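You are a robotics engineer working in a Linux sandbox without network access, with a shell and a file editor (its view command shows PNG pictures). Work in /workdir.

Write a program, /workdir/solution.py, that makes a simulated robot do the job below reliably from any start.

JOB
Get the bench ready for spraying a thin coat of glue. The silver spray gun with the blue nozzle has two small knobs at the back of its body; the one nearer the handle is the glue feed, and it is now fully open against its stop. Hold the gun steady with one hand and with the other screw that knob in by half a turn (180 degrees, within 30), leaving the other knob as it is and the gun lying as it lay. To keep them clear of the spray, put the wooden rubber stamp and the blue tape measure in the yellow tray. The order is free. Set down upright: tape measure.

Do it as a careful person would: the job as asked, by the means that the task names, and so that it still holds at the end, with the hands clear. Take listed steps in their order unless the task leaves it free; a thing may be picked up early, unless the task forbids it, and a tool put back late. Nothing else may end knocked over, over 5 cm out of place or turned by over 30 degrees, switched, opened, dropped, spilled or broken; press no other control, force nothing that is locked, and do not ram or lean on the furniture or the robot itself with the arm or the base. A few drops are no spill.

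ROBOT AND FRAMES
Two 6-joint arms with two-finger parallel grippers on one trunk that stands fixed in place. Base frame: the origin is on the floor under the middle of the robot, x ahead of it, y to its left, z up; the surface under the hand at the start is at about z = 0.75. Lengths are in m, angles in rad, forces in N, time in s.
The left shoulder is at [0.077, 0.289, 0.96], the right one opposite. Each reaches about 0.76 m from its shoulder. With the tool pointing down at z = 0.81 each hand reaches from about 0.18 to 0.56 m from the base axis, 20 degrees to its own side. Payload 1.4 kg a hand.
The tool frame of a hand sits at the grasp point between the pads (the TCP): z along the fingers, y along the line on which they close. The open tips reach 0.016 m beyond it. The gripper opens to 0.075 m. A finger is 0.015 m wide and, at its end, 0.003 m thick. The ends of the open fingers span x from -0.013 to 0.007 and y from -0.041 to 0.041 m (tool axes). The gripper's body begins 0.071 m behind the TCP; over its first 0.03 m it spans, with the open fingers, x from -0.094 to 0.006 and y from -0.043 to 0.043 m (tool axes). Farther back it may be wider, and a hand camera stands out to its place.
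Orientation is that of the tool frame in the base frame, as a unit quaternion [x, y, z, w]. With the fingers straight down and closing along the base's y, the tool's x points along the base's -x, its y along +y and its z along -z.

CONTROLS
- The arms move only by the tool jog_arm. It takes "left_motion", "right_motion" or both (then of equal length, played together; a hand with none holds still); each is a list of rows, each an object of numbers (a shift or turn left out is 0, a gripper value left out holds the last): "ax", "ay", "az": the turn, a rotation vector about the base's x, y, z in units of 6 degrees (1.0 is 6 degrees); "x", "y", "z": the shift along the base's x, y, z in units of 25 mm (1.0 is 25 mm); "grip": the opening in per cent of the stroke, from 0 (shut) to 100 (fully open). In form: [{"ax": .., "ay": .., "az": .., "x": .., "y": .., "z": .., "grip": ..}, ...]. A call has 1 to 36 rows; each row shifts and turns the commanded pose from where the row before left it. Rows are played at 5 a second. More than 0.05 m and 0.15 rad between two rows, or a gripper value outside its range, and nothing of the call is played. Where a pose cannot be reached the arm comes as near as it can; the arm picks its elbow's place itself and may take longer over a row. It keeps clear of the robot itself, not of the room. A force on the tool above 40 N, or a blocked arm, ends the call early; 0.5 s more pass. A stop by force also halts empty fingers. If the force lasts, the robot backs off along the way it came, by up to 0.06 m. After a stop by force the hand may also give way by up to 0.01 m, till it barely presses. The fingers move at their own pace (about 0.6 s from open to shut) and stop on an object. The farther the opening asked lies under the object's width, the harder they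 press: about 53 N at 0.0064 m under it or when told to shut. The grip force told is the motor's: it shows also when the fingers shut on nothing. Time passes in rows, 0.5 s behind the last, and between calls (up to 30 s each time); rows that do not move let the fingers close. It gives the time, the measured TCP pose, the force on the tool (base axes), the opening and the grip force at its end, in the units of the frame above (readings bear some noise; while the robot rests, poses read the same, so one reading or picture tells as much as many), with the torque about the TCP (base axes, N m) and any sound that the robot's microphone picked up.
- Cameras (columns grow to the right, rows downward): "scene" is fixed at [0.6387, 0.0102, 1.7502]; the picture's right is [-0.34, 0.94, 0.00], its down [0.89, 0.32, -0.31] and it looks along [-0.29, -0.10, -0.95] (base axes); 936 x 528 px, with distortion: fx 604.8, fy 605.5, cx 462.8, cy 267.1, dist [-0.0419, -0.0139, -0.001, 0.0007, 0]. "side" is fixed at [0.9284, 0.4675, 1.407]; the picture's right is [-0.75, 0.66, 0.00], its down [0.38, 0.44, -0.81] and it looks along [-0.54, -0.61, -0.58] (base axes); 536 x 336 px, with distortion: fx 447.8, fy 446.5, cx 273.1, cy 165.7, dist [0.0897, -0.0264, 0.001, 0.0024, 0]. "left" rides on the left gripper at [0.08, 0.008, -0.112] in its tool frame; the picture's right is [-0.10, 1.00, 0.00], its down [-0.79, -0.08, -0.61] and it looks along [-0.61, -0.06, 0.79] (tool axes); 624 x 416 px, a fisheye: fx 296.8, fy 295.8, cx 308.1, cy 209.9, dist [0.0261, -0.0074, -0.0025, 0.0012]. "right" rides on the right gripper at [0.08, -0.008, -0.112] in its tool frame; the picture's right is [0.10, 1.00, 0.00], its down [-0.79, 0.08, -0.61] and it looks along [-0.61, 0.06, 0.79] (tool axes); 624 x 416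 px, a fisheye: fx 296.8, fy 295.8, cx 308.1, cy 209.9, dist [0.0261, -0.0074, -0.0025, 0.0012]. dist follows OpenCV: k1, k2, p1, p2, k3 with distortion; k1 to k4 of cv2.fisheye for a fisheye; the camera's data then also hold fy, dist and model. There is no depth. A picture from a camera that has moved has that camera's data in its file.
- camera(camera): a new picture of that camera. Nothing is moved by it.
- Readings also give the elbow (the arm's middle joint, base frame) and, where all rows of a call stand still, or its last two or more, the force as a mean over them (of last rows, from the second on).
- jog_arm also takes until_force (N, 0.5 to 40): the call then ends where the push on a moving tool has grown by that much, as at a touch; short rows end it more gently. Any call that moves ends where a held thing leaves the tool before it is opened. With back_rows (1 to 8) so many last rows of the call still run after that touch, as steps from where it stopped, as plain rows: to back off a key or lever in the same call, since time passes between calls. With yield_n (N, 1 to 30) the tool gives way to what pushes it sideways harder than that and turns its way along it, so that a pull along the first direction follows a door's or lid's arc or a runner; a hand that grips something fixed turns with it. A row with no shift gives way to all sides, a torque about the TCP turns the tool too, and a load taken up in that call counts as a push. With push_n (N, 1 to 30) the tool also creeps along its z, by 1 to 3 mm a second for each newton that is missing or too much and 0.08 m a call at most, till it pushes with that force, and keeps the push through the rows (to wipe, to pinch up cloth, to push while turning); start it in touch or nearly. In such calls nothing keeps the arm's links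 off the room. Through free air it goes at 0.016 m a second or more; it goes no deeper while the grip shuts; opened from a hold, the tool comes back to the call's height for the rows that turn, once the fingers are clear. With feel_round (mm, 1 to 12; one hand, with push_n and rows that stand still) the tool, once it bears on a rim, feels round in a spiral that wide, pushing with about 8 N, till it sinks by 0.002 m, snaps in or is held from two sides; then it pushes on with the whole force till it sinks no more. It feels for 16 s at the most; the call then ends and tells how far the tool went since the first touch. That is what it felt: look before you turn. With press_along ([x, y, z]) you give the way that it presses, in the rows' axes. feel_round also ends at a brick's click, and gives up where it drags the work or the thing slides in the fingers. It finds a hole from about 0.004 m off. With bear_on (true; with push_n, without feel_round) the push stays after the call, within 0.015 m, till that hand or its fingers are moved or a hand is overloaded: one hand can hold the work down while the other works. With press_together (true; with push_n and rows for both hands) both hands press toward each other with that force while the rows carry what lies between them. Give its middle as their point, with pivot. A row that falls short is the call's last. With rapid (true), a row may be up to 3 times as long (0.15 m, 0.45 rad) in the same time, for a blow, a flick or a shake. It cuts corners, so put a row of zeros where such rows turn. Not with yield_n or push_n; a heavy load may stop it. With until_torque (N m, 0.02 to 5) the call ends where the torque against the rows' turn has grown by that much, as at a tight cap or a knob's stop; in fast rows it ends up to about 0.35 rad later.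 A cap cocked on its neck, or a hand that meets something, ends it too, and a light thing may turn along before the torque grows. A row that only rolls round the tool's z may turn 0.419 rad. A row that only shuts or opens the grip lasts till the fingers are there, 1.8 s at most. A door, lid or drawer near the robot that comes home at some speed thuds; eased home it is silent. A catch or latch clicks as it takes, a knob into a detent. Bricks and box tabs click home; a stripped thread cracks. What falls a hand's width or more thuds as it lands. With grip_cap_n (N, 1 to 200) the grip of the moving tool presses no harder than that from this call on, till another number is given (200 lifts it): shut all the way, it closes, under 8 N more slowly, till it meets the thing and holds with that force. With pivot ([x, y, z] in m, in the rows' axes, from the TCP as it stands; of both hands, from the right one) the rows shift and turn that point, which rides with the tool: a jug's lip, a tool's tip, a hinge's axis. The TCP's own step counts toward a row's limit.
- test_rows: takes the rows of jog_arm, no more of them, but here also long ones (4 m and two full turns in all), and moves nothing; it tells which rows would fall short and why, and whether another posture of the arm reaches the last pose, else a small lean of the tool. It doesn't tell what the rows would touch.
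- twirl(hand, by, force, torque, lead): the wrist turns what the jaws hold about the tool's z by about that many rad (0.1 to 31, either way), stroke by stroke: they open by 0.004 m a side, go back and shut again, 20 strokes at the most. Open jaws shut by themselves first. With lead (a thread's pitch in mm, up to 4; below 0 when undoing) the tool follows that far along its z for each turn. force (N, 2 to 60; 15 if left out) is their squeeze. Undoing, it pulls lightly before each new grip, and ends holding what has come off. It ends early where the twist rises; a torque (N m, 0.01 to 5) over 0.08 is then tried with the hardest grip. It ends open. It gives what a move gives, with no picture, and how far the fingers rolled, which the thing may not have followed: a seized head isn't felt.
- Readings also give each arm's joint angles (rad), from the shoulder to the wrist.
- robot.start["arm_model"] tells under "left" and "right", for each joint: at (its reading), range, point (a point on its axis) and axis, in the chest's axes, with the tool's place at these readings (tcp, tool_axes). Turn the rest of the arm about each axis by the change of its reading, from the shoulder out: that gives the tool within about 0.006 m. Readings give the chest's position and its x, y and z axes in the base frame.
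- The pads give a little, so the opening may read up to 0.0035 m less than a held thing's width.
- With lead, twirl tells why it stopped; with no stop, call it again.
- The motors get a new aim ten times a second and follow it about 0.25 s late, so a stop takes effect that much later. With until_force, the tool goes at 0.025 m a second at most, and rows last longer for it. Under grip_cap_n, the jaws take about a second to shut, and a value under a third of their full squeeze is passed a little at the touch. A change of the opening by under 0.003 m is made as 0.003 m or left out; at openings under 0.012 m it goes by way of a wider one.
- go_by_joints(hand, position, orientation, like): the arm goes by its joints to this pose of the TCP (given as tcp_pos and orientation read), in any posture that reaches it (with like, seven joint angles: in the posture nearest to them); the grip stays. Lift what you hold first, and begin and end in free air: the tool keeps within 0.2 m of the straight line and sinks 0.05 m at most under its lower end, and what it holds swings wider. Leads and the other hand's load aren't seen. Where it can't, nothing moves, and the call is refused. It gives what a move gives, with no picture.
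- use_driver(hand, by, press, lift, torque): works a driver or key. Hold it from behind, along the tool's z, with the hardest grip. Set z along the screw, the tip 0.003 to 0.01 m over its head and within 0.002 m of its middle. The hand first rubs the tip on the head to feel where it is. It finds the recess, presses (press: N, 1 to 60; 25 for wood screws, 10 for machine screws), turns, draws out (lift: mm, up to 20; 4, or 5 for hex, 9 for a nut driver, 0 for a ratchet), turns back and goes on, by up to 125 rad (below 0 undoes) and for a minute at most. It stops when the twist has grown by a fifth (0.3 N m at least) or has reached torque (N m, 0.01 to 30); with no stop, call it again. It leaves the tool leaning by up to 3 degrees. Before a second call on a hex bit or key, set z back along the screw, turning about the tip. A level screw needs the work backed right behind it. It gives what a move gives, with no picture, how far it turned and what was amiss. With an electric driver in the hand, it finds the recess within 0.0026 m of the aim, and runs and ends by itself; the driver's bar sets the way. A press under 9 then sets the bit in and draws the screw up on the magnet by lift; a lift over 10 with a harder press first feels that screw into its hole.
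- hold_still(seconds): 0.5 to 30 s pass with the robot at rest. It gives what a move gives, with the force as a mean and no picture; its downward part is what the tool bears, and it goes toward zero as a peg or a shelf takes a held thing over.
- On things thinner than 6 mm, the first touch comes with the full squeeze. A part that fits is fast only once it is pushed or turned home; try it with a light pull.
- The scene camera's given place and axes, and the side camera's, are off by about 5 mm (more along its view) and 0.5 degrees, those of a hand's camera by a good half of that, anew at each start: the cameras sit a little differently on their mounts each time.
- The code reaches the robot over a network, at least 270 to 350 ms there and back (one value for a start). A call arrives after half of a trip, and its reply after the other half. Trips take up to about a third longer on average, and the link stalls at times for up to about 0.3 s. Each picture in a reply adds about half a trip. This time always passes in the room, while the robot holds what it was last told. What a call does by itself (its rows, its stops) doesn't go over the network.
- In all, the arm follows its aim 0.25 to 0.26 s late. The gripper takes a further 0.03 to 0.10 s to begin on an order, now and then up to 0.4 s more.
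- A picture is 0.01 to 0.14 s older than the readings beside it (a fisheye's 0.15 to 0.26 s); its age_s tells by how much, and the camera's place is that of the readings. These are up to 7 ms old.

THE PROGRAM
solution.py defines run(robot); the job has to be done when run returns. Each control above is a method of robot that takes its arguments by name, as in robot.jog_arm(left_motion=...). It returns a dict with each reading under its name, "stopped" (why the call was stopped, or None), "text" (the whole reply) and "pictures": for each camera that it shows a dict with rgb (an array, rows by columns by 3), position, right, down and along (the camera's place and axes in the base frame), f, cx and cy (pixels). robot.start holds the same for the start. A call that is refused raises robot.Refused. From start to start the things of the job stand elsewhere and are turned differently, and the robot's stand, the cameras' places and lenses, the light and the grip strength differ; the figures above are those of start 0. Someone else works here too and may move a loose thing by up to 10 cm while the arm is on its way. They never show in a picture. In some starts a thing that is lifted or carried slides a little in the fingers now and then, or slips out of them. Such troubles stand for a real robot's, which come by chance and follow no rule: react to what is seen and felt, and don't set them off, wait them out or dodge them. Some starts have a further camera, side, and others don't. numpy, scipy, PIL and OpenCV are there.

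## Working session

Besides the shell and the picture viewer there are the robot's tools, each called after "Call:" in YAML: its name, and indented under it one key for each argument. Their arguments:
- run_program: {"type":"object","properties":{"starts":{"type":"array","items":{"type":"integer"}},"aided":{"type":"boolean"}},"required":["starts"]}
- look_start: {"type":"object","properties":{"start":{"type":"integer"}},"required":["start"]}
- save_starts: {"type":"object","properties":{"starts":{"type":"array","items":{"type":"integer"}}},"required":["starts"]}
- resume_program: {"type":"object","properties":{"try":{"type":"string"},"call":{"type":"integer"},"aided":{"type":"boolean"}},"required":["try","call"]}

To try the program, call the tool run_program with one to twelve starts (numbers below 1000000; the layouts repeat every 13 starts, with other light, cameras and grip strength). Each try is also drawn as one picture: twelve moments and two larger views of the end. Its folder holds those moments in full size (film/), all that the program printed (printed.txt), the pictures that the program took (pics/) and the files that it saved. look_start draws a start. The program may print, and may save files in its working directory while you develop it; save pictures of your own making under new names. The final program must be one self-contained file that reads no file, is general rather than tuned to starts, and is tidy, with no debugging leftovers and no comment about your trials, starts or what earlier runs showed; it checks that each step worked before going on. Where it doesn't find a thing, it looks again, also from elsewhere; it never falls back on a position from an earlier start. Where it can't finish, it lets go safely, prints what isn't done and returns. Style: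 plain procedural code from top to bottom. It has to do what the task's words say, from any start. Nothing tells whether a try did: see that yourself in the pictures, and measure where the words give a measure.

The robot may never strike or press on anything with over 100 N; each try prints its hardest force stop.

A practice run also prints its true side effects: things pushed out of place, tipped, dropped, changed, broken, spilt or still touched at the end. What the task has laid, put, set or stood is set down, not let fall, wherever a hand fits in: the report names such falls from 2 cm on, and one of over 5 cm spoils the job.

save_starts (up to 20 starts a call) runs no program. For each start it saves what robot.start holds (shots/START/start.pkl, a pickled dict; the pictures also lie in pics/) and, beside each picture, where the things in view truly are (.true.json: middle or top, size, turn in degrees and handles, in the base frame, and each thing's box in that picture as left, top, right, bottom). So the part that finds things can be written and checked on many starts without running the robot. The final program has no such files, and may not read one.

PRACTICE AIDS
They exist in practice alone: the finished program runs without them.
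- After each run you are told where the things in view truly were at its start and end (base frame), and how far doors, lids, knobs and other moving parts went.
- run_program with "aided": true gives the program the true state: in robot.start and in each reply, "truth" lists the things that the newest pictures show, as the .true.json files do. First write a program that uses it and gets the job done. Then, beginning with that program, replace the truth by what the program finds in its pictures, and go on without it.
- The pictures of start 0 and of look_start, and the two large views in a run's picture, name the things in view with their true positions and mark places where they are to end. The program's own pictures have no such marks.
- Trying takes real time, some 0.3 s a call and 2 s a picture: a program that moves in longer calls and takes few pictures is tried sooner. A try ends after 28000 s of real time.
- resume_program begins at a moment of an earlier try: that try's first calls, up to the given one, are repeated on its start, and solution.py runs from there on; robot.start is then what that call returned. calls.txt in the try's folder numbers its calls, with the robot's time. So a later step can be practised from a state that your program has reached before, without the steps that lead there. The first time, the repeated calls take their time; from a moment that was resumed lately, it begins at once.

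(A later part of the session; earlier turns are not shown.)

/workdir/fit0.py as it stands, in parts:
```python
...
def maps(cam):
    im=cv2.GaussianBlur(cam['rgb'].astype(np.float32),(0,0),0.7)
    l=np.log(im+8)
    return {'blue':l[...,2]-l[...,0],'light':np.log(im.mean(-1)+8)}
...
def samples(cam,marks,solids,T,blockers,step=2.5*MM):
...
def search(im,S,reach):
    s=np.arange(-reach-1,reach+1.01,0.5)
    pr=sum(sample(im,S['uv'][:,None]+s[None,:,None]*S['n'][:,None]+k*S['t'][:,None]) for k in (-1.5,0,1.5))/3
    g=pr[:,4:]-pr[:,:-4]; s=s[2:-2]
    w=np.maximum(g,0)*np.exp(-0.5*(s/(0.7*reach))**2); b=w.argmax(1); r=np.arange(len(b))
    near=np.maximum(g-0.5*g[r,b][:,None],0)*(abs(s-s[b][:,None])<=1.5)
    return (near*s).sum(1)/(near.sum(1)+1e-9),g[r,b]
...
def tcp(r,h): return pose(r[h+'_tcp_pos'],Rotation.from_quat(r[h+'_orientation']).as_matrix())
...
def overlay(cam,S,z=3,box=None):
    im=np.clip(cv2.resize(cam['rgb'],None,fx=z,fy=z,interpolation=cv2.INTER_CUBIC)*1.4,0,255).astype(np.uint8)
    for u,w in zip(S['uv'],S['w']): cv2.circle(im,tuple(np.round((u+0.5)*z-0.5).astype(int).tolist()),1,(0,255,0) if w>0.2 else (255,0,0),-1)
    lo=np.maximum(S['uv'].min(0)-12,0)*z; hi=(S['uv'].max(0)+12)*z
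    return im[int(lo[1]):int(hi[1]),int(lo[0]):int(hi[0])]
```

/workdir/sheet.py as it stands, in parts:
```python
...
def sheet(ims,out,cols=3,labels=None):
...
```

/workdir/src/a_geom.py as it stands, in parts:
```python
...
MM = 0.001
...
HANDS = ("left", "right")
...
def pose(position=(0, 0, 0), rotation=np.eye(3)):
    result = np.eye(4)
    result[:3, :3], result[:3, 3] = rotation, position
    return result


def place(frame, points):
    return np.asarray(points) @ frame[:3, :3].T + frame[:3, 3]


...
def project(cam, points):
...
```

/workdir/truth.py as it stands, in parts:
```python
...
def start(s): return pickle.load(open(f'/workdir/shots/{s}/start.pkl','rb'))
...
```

View /workdir/v/a.png

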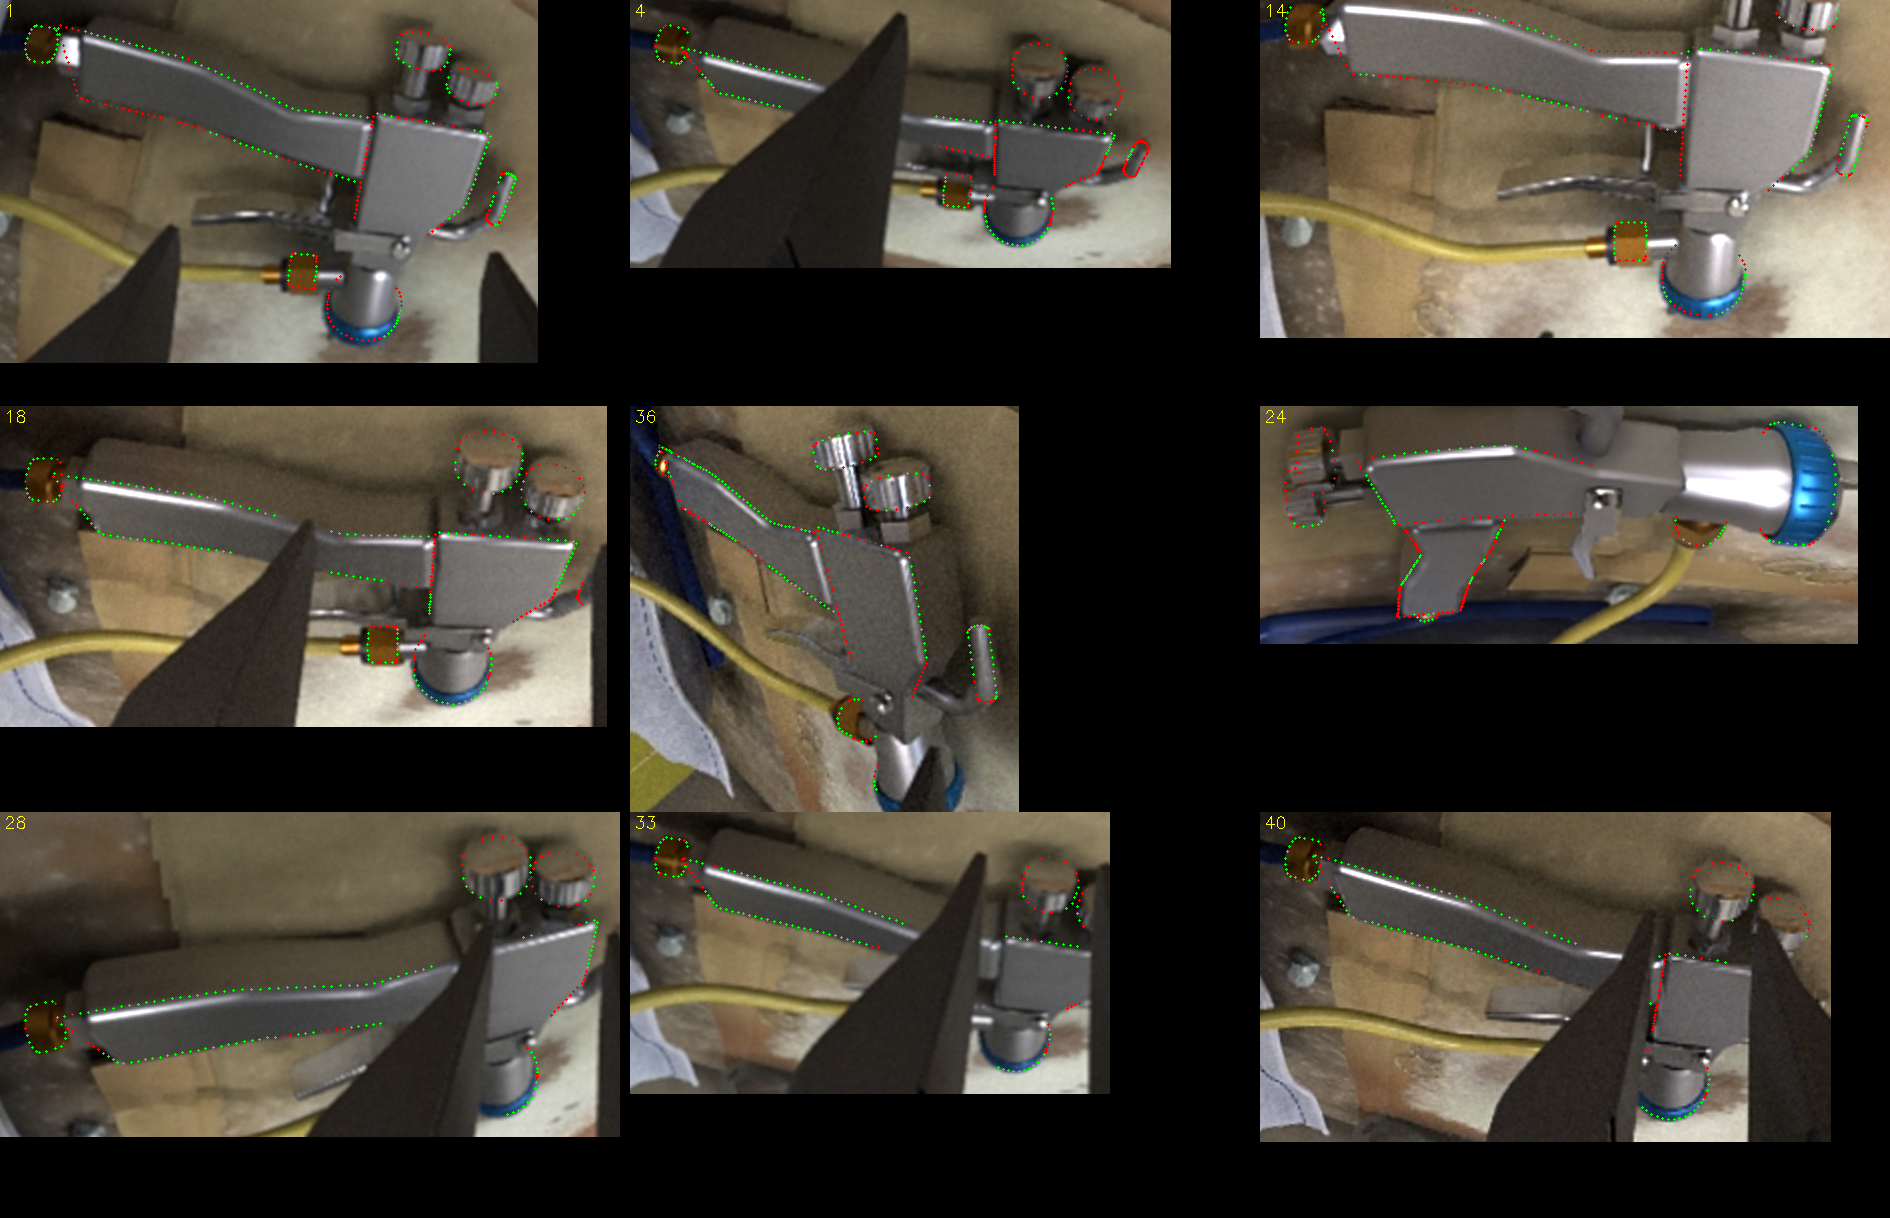

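```bash
cd /workdir; cat > t3.py <<'E'
from fit0 import *; import pickle,json; from sheet import sheet; from truth import start
np.set_printoptions(precision=1,suppress=True,linewidth=190,formatter={'float':lambda x:'%5.1f'%x})
V=[[v[0]+v[2],v[3],v[4][v[2]+'_grip_width'],tcp(v[4],v[2])] for v in pickle.load(open('views2.pkl','rb'))]
for s in range(20):
    d=start(s)
    for h in HANDS: V.append(['s%d'%s+h,d['pictures'][h],d[h+'_grip_width'],tcp(d,h)])
ZS=[16,10,0,-12,-25]
def fm(P,w):
    marks=[]
    for s in (-1,1):
        outer=[(6.5,s*(w*500+P['t%d'%i]),z) for i,z in enumerate(ZS)]
        inner=[(P['x%d'%i],s*(w*500+P['gap']),z) for i,z in enumerate(ZS)]
        pts=outer[::-1]+[(6.5,s*(w*500+P['gap']),16)]+(inner if w>0.02 else [])
        marks.append(('path',np.array(pts)*MM,'light',-1))
    return marks
P=dict(gap=0,t0=2.5,t1=4,t2=7,t3=11,t4=16,x0=-6,x1=-12,x2=-21,x3=-32,x4=-45); keys=list(P); Pi=dict(P)
sig={k:4. for k in keys}; sig['gap']=0.01
MP=[maps(v[1]) for v in V]; off={v[0]:np.zeros(3) for v in V}
def samp(cam,marks,T):
    S=samples(cam,marks,[],T,[],1.5*MM); return S
for it,reach in enumerate([12,12,10,8,6,5,4,3,3,3,3,3]):
    G={}
    for n,(g,cam,w,T) in enumerate(V):
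        if w<0.02: continue
        marks=fm(P,w); ap=lambda P:np.vstack([k[1] for k in fm(P,w)]); A0=ap(P); dA=[(ap({**P,k:P[k]+0.01})-A0)/0.01 for k in keys]
        Tn=T@pose(off[g]); S=samp(cam,marks,Tn); d,gr=search(MP[n]['light'],S,reach)
        wt=np.clip(gr/0.25,0,1)**2/(1+(d/(reach/2))**2)**2
        Jx=np.stack([((project(cam,place(Tn,S['P']+e*1e-5))-S['uv'])*S['n']).sum(1)/1e-5 for e in np.eye(3)],1)
        Jp=np.stack([((D[S['i']]*(1-S['f'])+D[S['j']]*S['f'])*Jx).sum(1) for D in dA],1)
        G.setdefault(g,[]).append((Jx,Jp,d,wt)); S['w']=wt; V[n]=V[n][:4]; MP[n]['S']=S
    H=np.diag([1/sig[k]**2 for k in keys]); b=H@np.array([Pi[k]-P[k] for k in keys]); keep=[]
    for g,l in G.items():
        J,Jp,d,w=[np.concatenate(x) for x in zip(*l)]; pr=np.eye(3)/0.003**2
        K=np.linalg.inv(J.T@(J*w[:,None])+pr); Hxp=J.T@(Jp*w[:,None]); gx=J.T@(w*d)-pr@off[g]
        H+=Jp.T@(Jp*w[:,None])-Hxp.T@K@Hxp; b+=Jp.T@(w*d)-Hxp.T@K@gx; keep.append((g,K,Hxp,gx))
    x=np.linalg.solve(H,b)*(it>0)
    for k,v in zip(keys,x): P[k]+=v
    for g,K,Hxp,gx in keep: off[g]=off[g]+K@(gx-Hxp@x)
print({k:round(float(v),1) for k,v in P.items()})
for g in list(off)[:8]+['s0right','s0left','s3right','s3left','s7right','s7left']: print(g,off[g]*1000)
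for h in HANDS:
    O=np.array([off['s%d'%s+h] for s in range(20)])*1000; print(h,O.mean(0),O.std(0),abs(O).max(0))
def ov(n):
    S=MP[n]['S']; k=S['P'][:,2]>-0.012; return overlay(V[n][1],{a:b[k] for a,b in S.items()},4)
ids=[1,15,7,33,36,46]
sheet([ov(i) for i in ids],'v/a.png',2,ids)
E
time python3 t3.py
```

```text
{'gap': 0.1, 't0': 2.3, 't1': 3.5, 't2': 5.1, 't3': 7.5, 't4': 13.1, 'x0': -4.4, 'x1': -10.2, 'x2': -18.5, 'x3': -25.6, 'x4': -33.8}
003_start3right [  3.8  -2.6  -6.9]
003_start3left [ -2.3  -2.2  -2.8]
004_start0right [ -2.5  -0.3   3.1]
004_start0left [ -2.6  -0.4   2.4]
005_start3right [  5.1  -2.8 -10.1]
005_start3left [ -1.0  -3.1  -4.6]
005_start7right [ -1.1   2.9   0.5]
005_start7left [  2.9   1.5  -8.2]
s0right [ -2.1  -0.4   3.5]
s0left [ -0.3  -0.0   1.9]
s3right [  3.7  -2.4  -6.6]
s3left [ -1.2  -2.1  -2.6]
s7right [ -2.8   2.9   5.5]
s7left [  2.5   2.4  -7.2]
left [ -0.2  -0.2  -3.0] [  2.2   2.2   2.5] [  5.2   4.9   7.3]
right [ -0.8  -0.5  -1.9] [  2.4   1.7   3.5] [  6.9   2.9   6.6]
real	0m3.860s
user	0m2.991s
sys	0m0.777s
```

View /workdir/v/a.png

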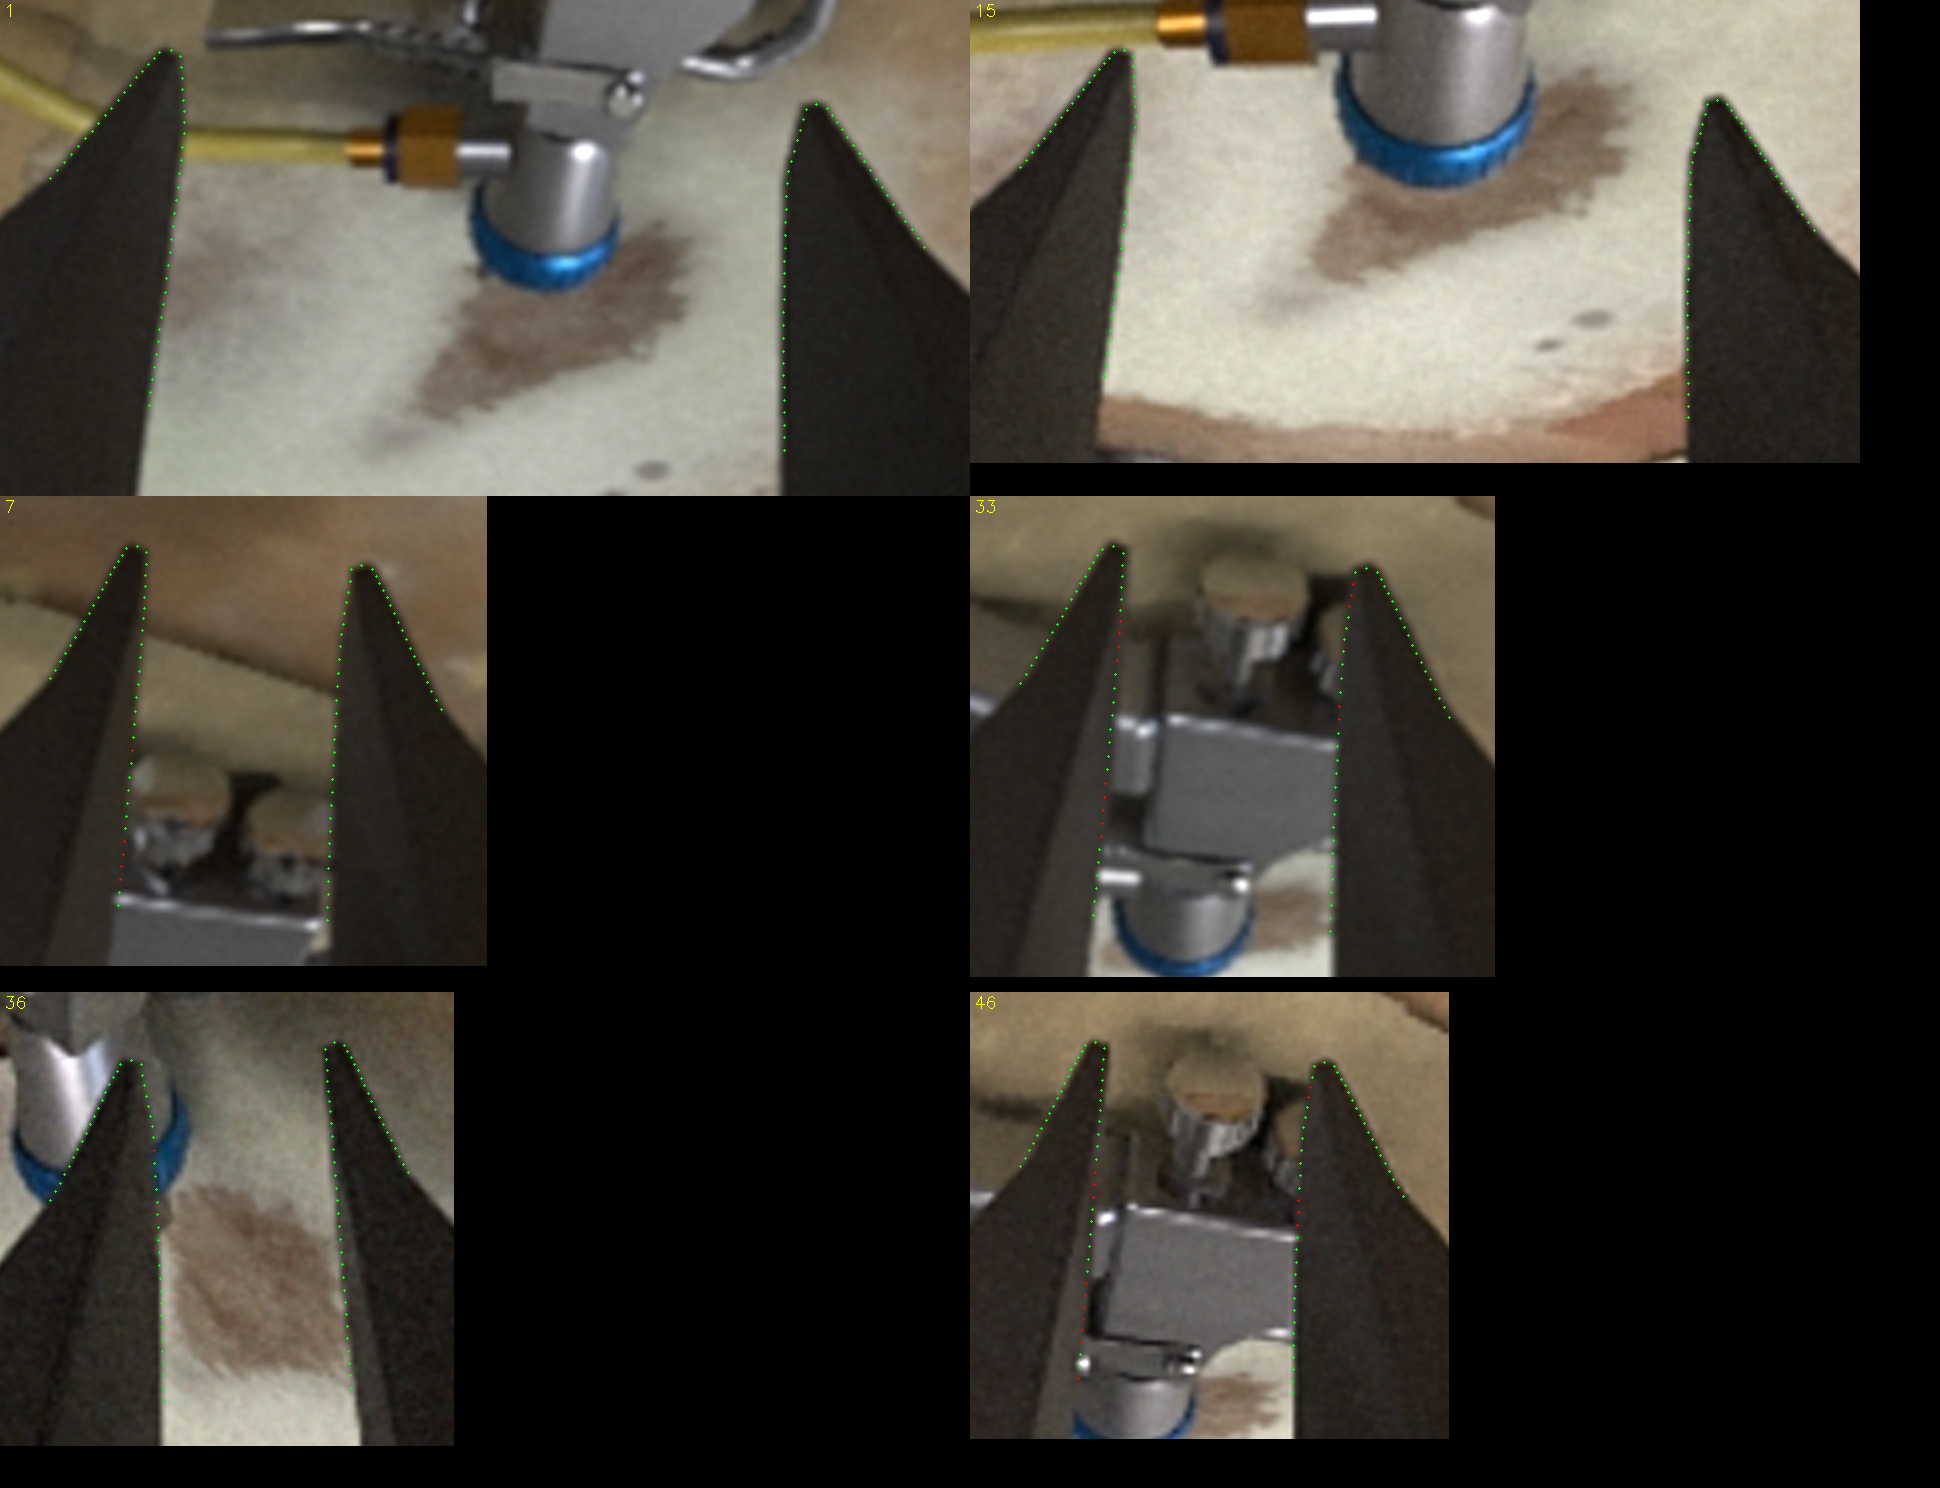

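```bash
cd /workdir; cat > t4.py <<'E'
from fit0 import *; import pickle,json,sys; from sheet import sheet
V=pickle.load(open('views2.pkl','rb'))
def show(n,K,z=7,c=(-5,10,0),size=(86,64)):
    f,k,h,cam,m,T=V[n]; u0=project(cam,place(T,np.array(c)*MM)); 
    sc=np.linalg.norm(place(T,np.array(c)*MM)-cam['position'])/0.14; z=z*sc; W,H=int(size[0]*7),int(size[1]*7)
    A=np.float32([[z,0,W/2-z*u0[0]],[0,z,H/2-z*u0[1]]]); im=cv2.warpAffine(cam['rgb'],A,(W,H),flags=cv2.INTER_CUBIC); im=np.clip(im*1.6,0,255).astype(np.uint8)
    for (a,l,nn,r,col) in K:
        t=np.linspace(0,2*np.pi,28,endpoint=False); P=np.stack([np.full_like(t,a),l+r*np.cos(t),nn+r*np.sin(t)],1)*MM
        for u in project(cam,place(T,P)): cv2.circle(im,(int(round(z*u[0]+A[0,2])),int(round(z*u[1]+A[1,2]))),1,col,-1)
    return im
G=(0,255,0);R=(255,0,0)
if __name__=='__main__':
  K=eval(sys.argv[1]); ids=[24,36,49,17,15,41]
  sheet([show(n,K) for n in ids],'v/a.png',3,ids)
E
python3 t4.py "[(-19,0,0,9,G),(-11,0,0,9,R),(-9,21,0,8.5,G),(-2,21,0,8.5,R)]"
```

```text
(no output)
```

View /workdir/v/a.png

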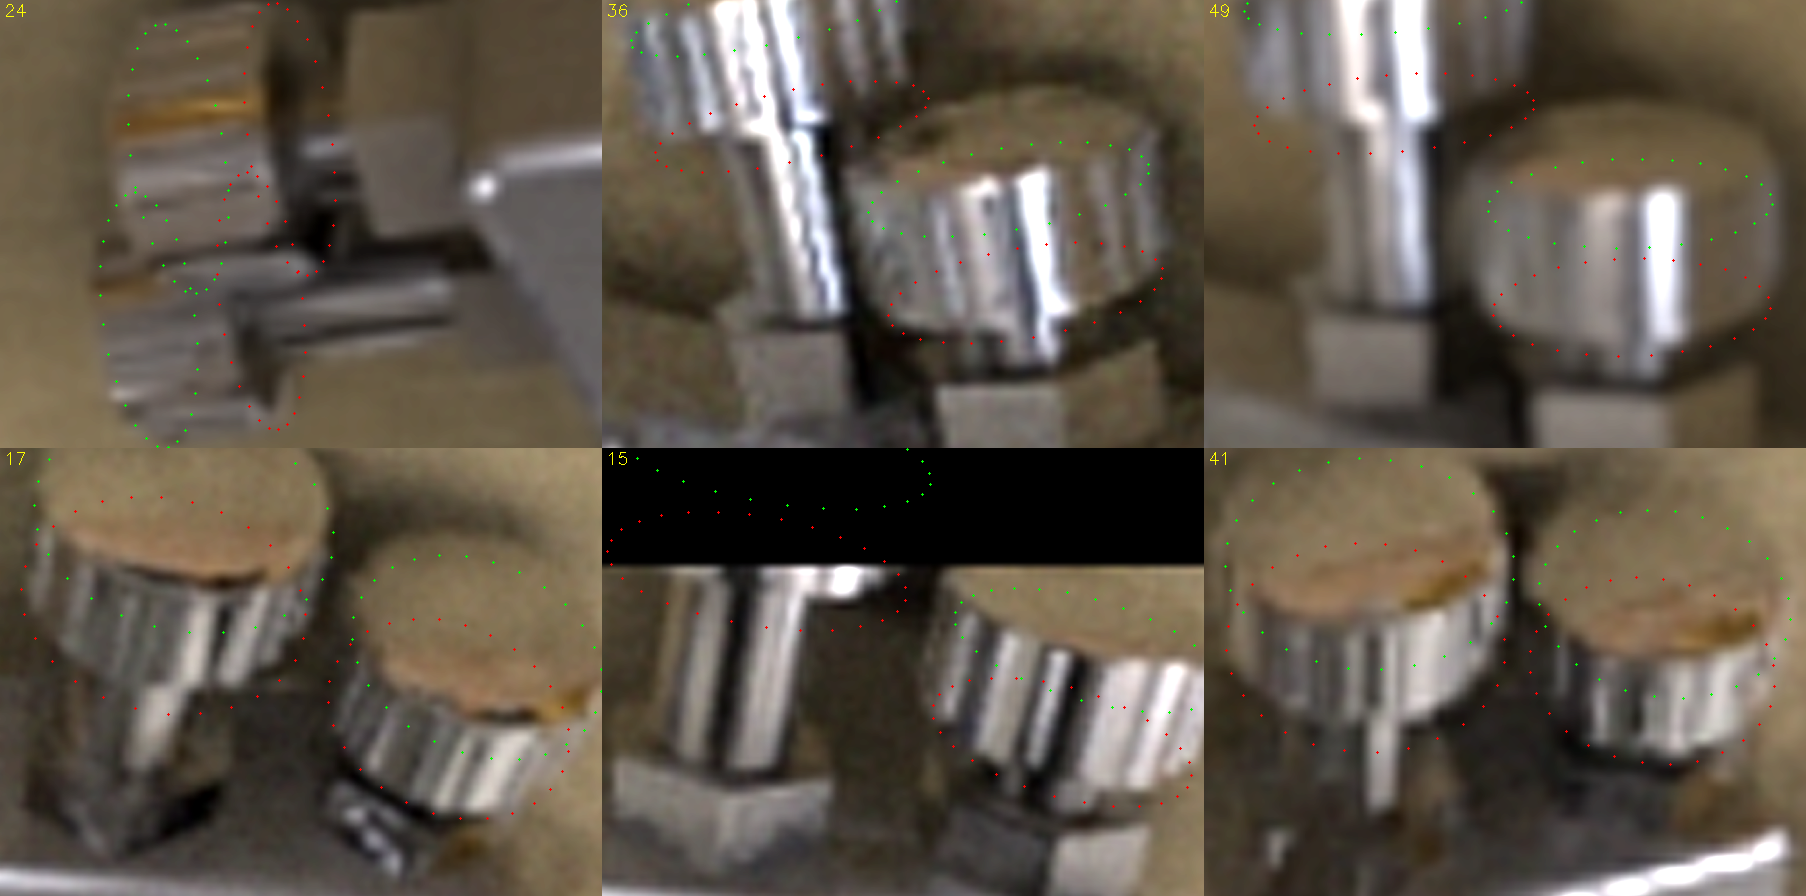

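```bash
cd /workdir; ls; ls runs src; cat src/a_geom.py; cat kin.py; cat truth.py; cat geo.py; cat sheet.py
```

```text
P.json
an1.py
fit0.py
geo.py
head0.py
kin.py
pics
runs
sheet.py
shots
solution.py
src
start0
t1.py
t2.py
t3.py
t4.py
truth.py
v
views.pkl
views2.pkl
runs:
002_start0
003_start3
004_start0
005_start3
005_start7

src:
a_geom.py
import cv2
import numpy as np
from scipy.spatial import ConvexHull
from scipy.spatial.transform import Rotation

MM = 0.001
BENCH = 0.75
HANDS = ("left", "right")
X, Y, Z = np.eye(3)


# ------------------------------------------------------------------ poses
# A pose is a 4 x 4 matrix.

def turn(axis, degrees):
    return Rotation.from_rotvec(np.radians(degrees) * np.asarray(axis)).as_matrix()


def pose(position=(0, 0, 0), rotation=np.eye(3)):
    result = np.eye(4)
    result[:3, :3], result[:3, 3] = rotation, position
    return result


def place(frame, points):
    return np.asarray(points) @ frame[:3, :3].T + frame[:3, 3]


def difference(to, start):
    """The shift and the rotation vector, in base axes, that lead from one pose to another."""
    spin = Rotation.from_matrix(to[:3, :3] @ start[:3, :3].T).as_rotvec()
    return np.r_[to[:3, 3] - start[:3, 3], spin]


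def advance(start, step):
    return pose(start[:3, 3] + step[:3], Rotation.from_rotvec(step[3:]).as_matrix() @ start[:3, :3])


def heading(frame):
    return np.degrees(np.arctan2(frame[1, 0], frame[0, 0]))


def standing(xy, yaw, z=BENCH):
    return pose([xy[0], xy[1], z], turn(Z, yaw))


def tool(position, yaw=0, pitch=0, roll=0):
    """Fingers down, then pitched ahead, rolled to the right and headed along yaw."""
    return pose(position, turn(Z, yaw) @ turn(X, roll) @ turn(Y, 180 - pitch))


# ------------------------------------------------------------------ pictures

def project(cam, points):
    offset = np.asarray(points) - cam["position"]
    x, y, z = offset @ cam["right"], offset @ cam["down"], offset @ cam["along"]
    k = cam["dist"]
    if cam["model"] == "fisheye":
        r = np.hypot(x, y) + 1e-12
        angle = np.arctan2(r, z)
        scale = angle * np.polyval([k[3], k[2], k[1], k[0], 1], angle ** 2) / r
        u, v = x * scale, y * scale
    else:
        x, y = np.clip(x / z, -1.3, 1.3), np.clip(y / z, -1.3, 1.3)
        r2 = x * x + y * y
        scale = np.polyval([k[4], k[1], k[0], 1], r2)
        u = x * scale + 2 * k[2] * x * y + k[3] * (r2 + 2 * x * x)
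        v = y * scale + 2 * k[3] * x * y + k[2] * (r2 + 2 * y * y)
    return np.stack([cam["f"] * u + cam["cx"], cam["fy"] * v + cam["cy"]], -1)


def sample(image, pixels):
    pixels = pixels.astype(np.float32)
    return cv2.remap(image, pixels[..., 0], pixels[..., 1], cv2.INTER_LINEAR, borderMode=cv2.BORDER_REPLICATE)


def in_view(cam, pixels, margin=3):
    rows, columns = cam["rgb"].shape[:2]
    u, v = pixels[..., 0], pixels[..., 1]
    inside = (u > margin) & (u < columns - 1 - margin) & (v > margin) & (v < rows - 1 - margin)
    if cam["model"] == "fisheye":
        inside &= np.hypot(u - cam["cx"], v - cam["cy"]) < 0.47 * columns
    return inside
import numpy as np
from scipy.spatial.transform import Rotation as Rot
from scipy.optimize import least_squares
def rot(v): return Rot.from_rotvec(v).as_matrix()
def fk(m,q,chest=(0,0,0.96),pts=False):
    R=np.eye(3); t=np.zeros(3); P=[]
    for a,p,q0,qi in zip(m['axis'],m['point'],m['at'],q):
        a=np.array(a);p=np.array(p)
        P.append(R@p+t+chest)
        if not a.any(): continue
        r=rot(a/np.linalg.norm(a)*(qi-q0))
        t=t+R@(p-r@p); R=R@r
    out=(R@np.array(m['tcp'])+t+chest, R@np.array(m['tool_axes']).T)
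    return out+(np.array(P),) if pts else out
def ik(m,pos,Rm,q0=None):
    idx=[0,1,3,4,5,6]; rg=np.array(m['range'])[idx]
    q=np.array(m['at'] if q0 is None else q0,float)
    def f(x):
        q[idx]=x; p,R=fk(m,q)
        return np.r_[p-pos,0.2*Rot.from_matrix(R@Rm.T).as_rotvec()]
    s=least_squares(f,np.clip(q[idx],rg[:,0]+1e-3,rg[:,1]-1e-3),bounds=(rg[:,0],rg[:,1]))
    q[idx]=s.x
    return q.copy(),np.linalg.norm(s.fun)
DOWN=np.diag([-1.,1,-1])
def tool(yaw,pitch,roll):
    d=np.radians
    return rot([0,0,d(yaw)])@rot([d(roll),0,0])@rot([0,-d(pitch),0])@DOWN
import json,glob,pickle,sys
def truth(s):
    T={}
    for f in sorted(glob.glob(f'/workdir/shots/{s}/pics/*.true.json')):
        for t in json.load(open(f))['things']: T.setdefault(t['name'],t)
    return T
def start(s): return pickle.load(open(f'/workdir/shots/{s}/start.pkl','rb'))
if __name__=='__main__':
  for s in range(20):
    T=truth(s); d=start(s)
    print(s,list(d['pictures']),d['left_tcp_pos'],d['right_tcp_pos'],d['chest position'], d['pictures']['scene']['position'], d['pictures']['scene']['rgb'].shape)
    for n in ['glue spray gun','check stamp','tape measure','heel pad tray']:
        t=T.get(n); print('   ',n,t and (t['centre'],t['size'],t['yaw'],t['tilt'],t['foot_top_z']))
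    for n in ['glue flow knob','spray width knob']:
        t=T.get(n); print('   ',n,t and (t['centre'],t['handles'],t['axis'],t['pivot'],t['now'],t['shut_open']))
    print('    others',[ (n,t.get('centre')) for n,t in T.items() if n not in ['glue spray gun','check stamp','tape measure','heel pad tray','glue flow knob','spray width knob','spray gun trigger','pad tray']])
import numpy as np, cv2
def project(cam,P):
    P=np.asarray(P,float); d=P-np.asarray(cam['position'])
    x=d@np.asarray(cam['right']); y=d@np.asarray(cam['down']); z=d@np.asarray(cam['along'])
    k=cam['dist']
    if cam['model']=='fisheye':
        r=np.hypot(x,y)+1e-12; th=np.arctan2(r,z); t2=th*th
        s=th*(1+t2*(k[0]+t2*(k[1]+t2*(k[2]+t2*k[3]))))/r
        a,b=x*s,y*s
    else:
        x=x/z;y=y/z;r2=x*x+y*y; s=1+r2*(k[0]+r2*(k[1]+r2*k[4]))
        a=x*s+2*k[2]*x*y+k[3]*(r2+2*x*x); b=y*s+k[2]*(r2+2*y*y)+2*k[3]*x*y
    return np.stack([cam['f']*a+cam['cx'],cam['fy']*b+cam['cy']],-1)
def ortho(cam,x0,x1,y0,y1,z,res):
    xs=np.arange(x1,x0,-res); ys=np.arange(y1,y0,-res)
    X,Y=np.meshgrid(xs,ys,indexing='ij')
    uv=project(cam,np.stack([X,Y,np.full_like(X,z)],-1)).astype(np.float32)
    return cv2.remap(cam['rgb'],uv[...,0],uv[...,1],cv2.INTER_CUBIC)
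GA=np.array([0.931,0.358,0.069]); GA/=np.linalg.norm(GA)
GN=np.array([-0.069,-0.012,1.0]); GN-=GA*(GN@GA); GN/=np.linalg.norm(GN)
GL=np.cross(GN,GA); GR=np.stack([GA,GL,GN],1); GO=np.array([0.537,-0.107,0.765])
def plane_view(cam,o,ex,ey,xr,yr,res):
    xs=np.arange(xr[0],xr[1],res); ys=np.arange(yr[1],yr[0],-res)
    X,Y=np.meshgrid(xs,ys)
    uv=project(cam,o+X[...,None]*ex+Y[...,None]*ey).astype(np.float32)
    return cv2.remap(cam['rgb'],uv[...,0],uv[...,1],cv2.INTER_CUBIC)
def grid(im,xr,yr,res,step=0.01):
    im=np.ascontiguousarray(np.clip(im,0,255).astype(np.uint8)); ov=im.copy()
    for x in np.arange(np.ceil(xr[0]/step)*step,xr[1],step):
        u=int(round((x-xr[0])/res)); cv2.line(ov,(u,0),(u,im.shape[0]),(0,255,0),1); cv2.putText(im,'%d'%round(x*1000),(u+2,im.shape[0]-4),0,0.4,(255,255,255),1)
    for y in np.arange(np.ceil(yr[0]/step)*step,yr[1],step):
        v=int(round((yr[1]-y)/res)); cv2.line(ov,(0,v),(im.shape[1],v),(0,255,0),1); cv2.putText(im,'%d'%round(y*1000),(2,v-2),0,0.4,(255,255,255),1)
    return cv2.addWeighted(im,0.82,ov,0.18,0)
import sys,pickle,cv2,numpy as np
def sheet(ims,out,cols=3,labels=None):
    H=max(i.shape[0] for i in ims); W=max(i.shape[1] for i in ims)
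    rows=(len(ims)+cols-1)//cols
    S=np.zeros((rows*H,cols*W,3),np.uint8)
    for k,i in enumerate(ims):
        if i.ndim==2: i=np.dstack([i]*3)
        i=np.ascontiguousarray(np.clip(i,0,255).astype(np.uint8)); cv2.putText(i,str(labels[k] if labels else k),(4,16),0,0.55,(255,255,0),1)
        S[k//cols*H:k//cols*H+i.shape[0],k%cols*W:k%cols*W+i.shape[1]]=i
    cv2.imwrite(out,S[...,::-1])
```

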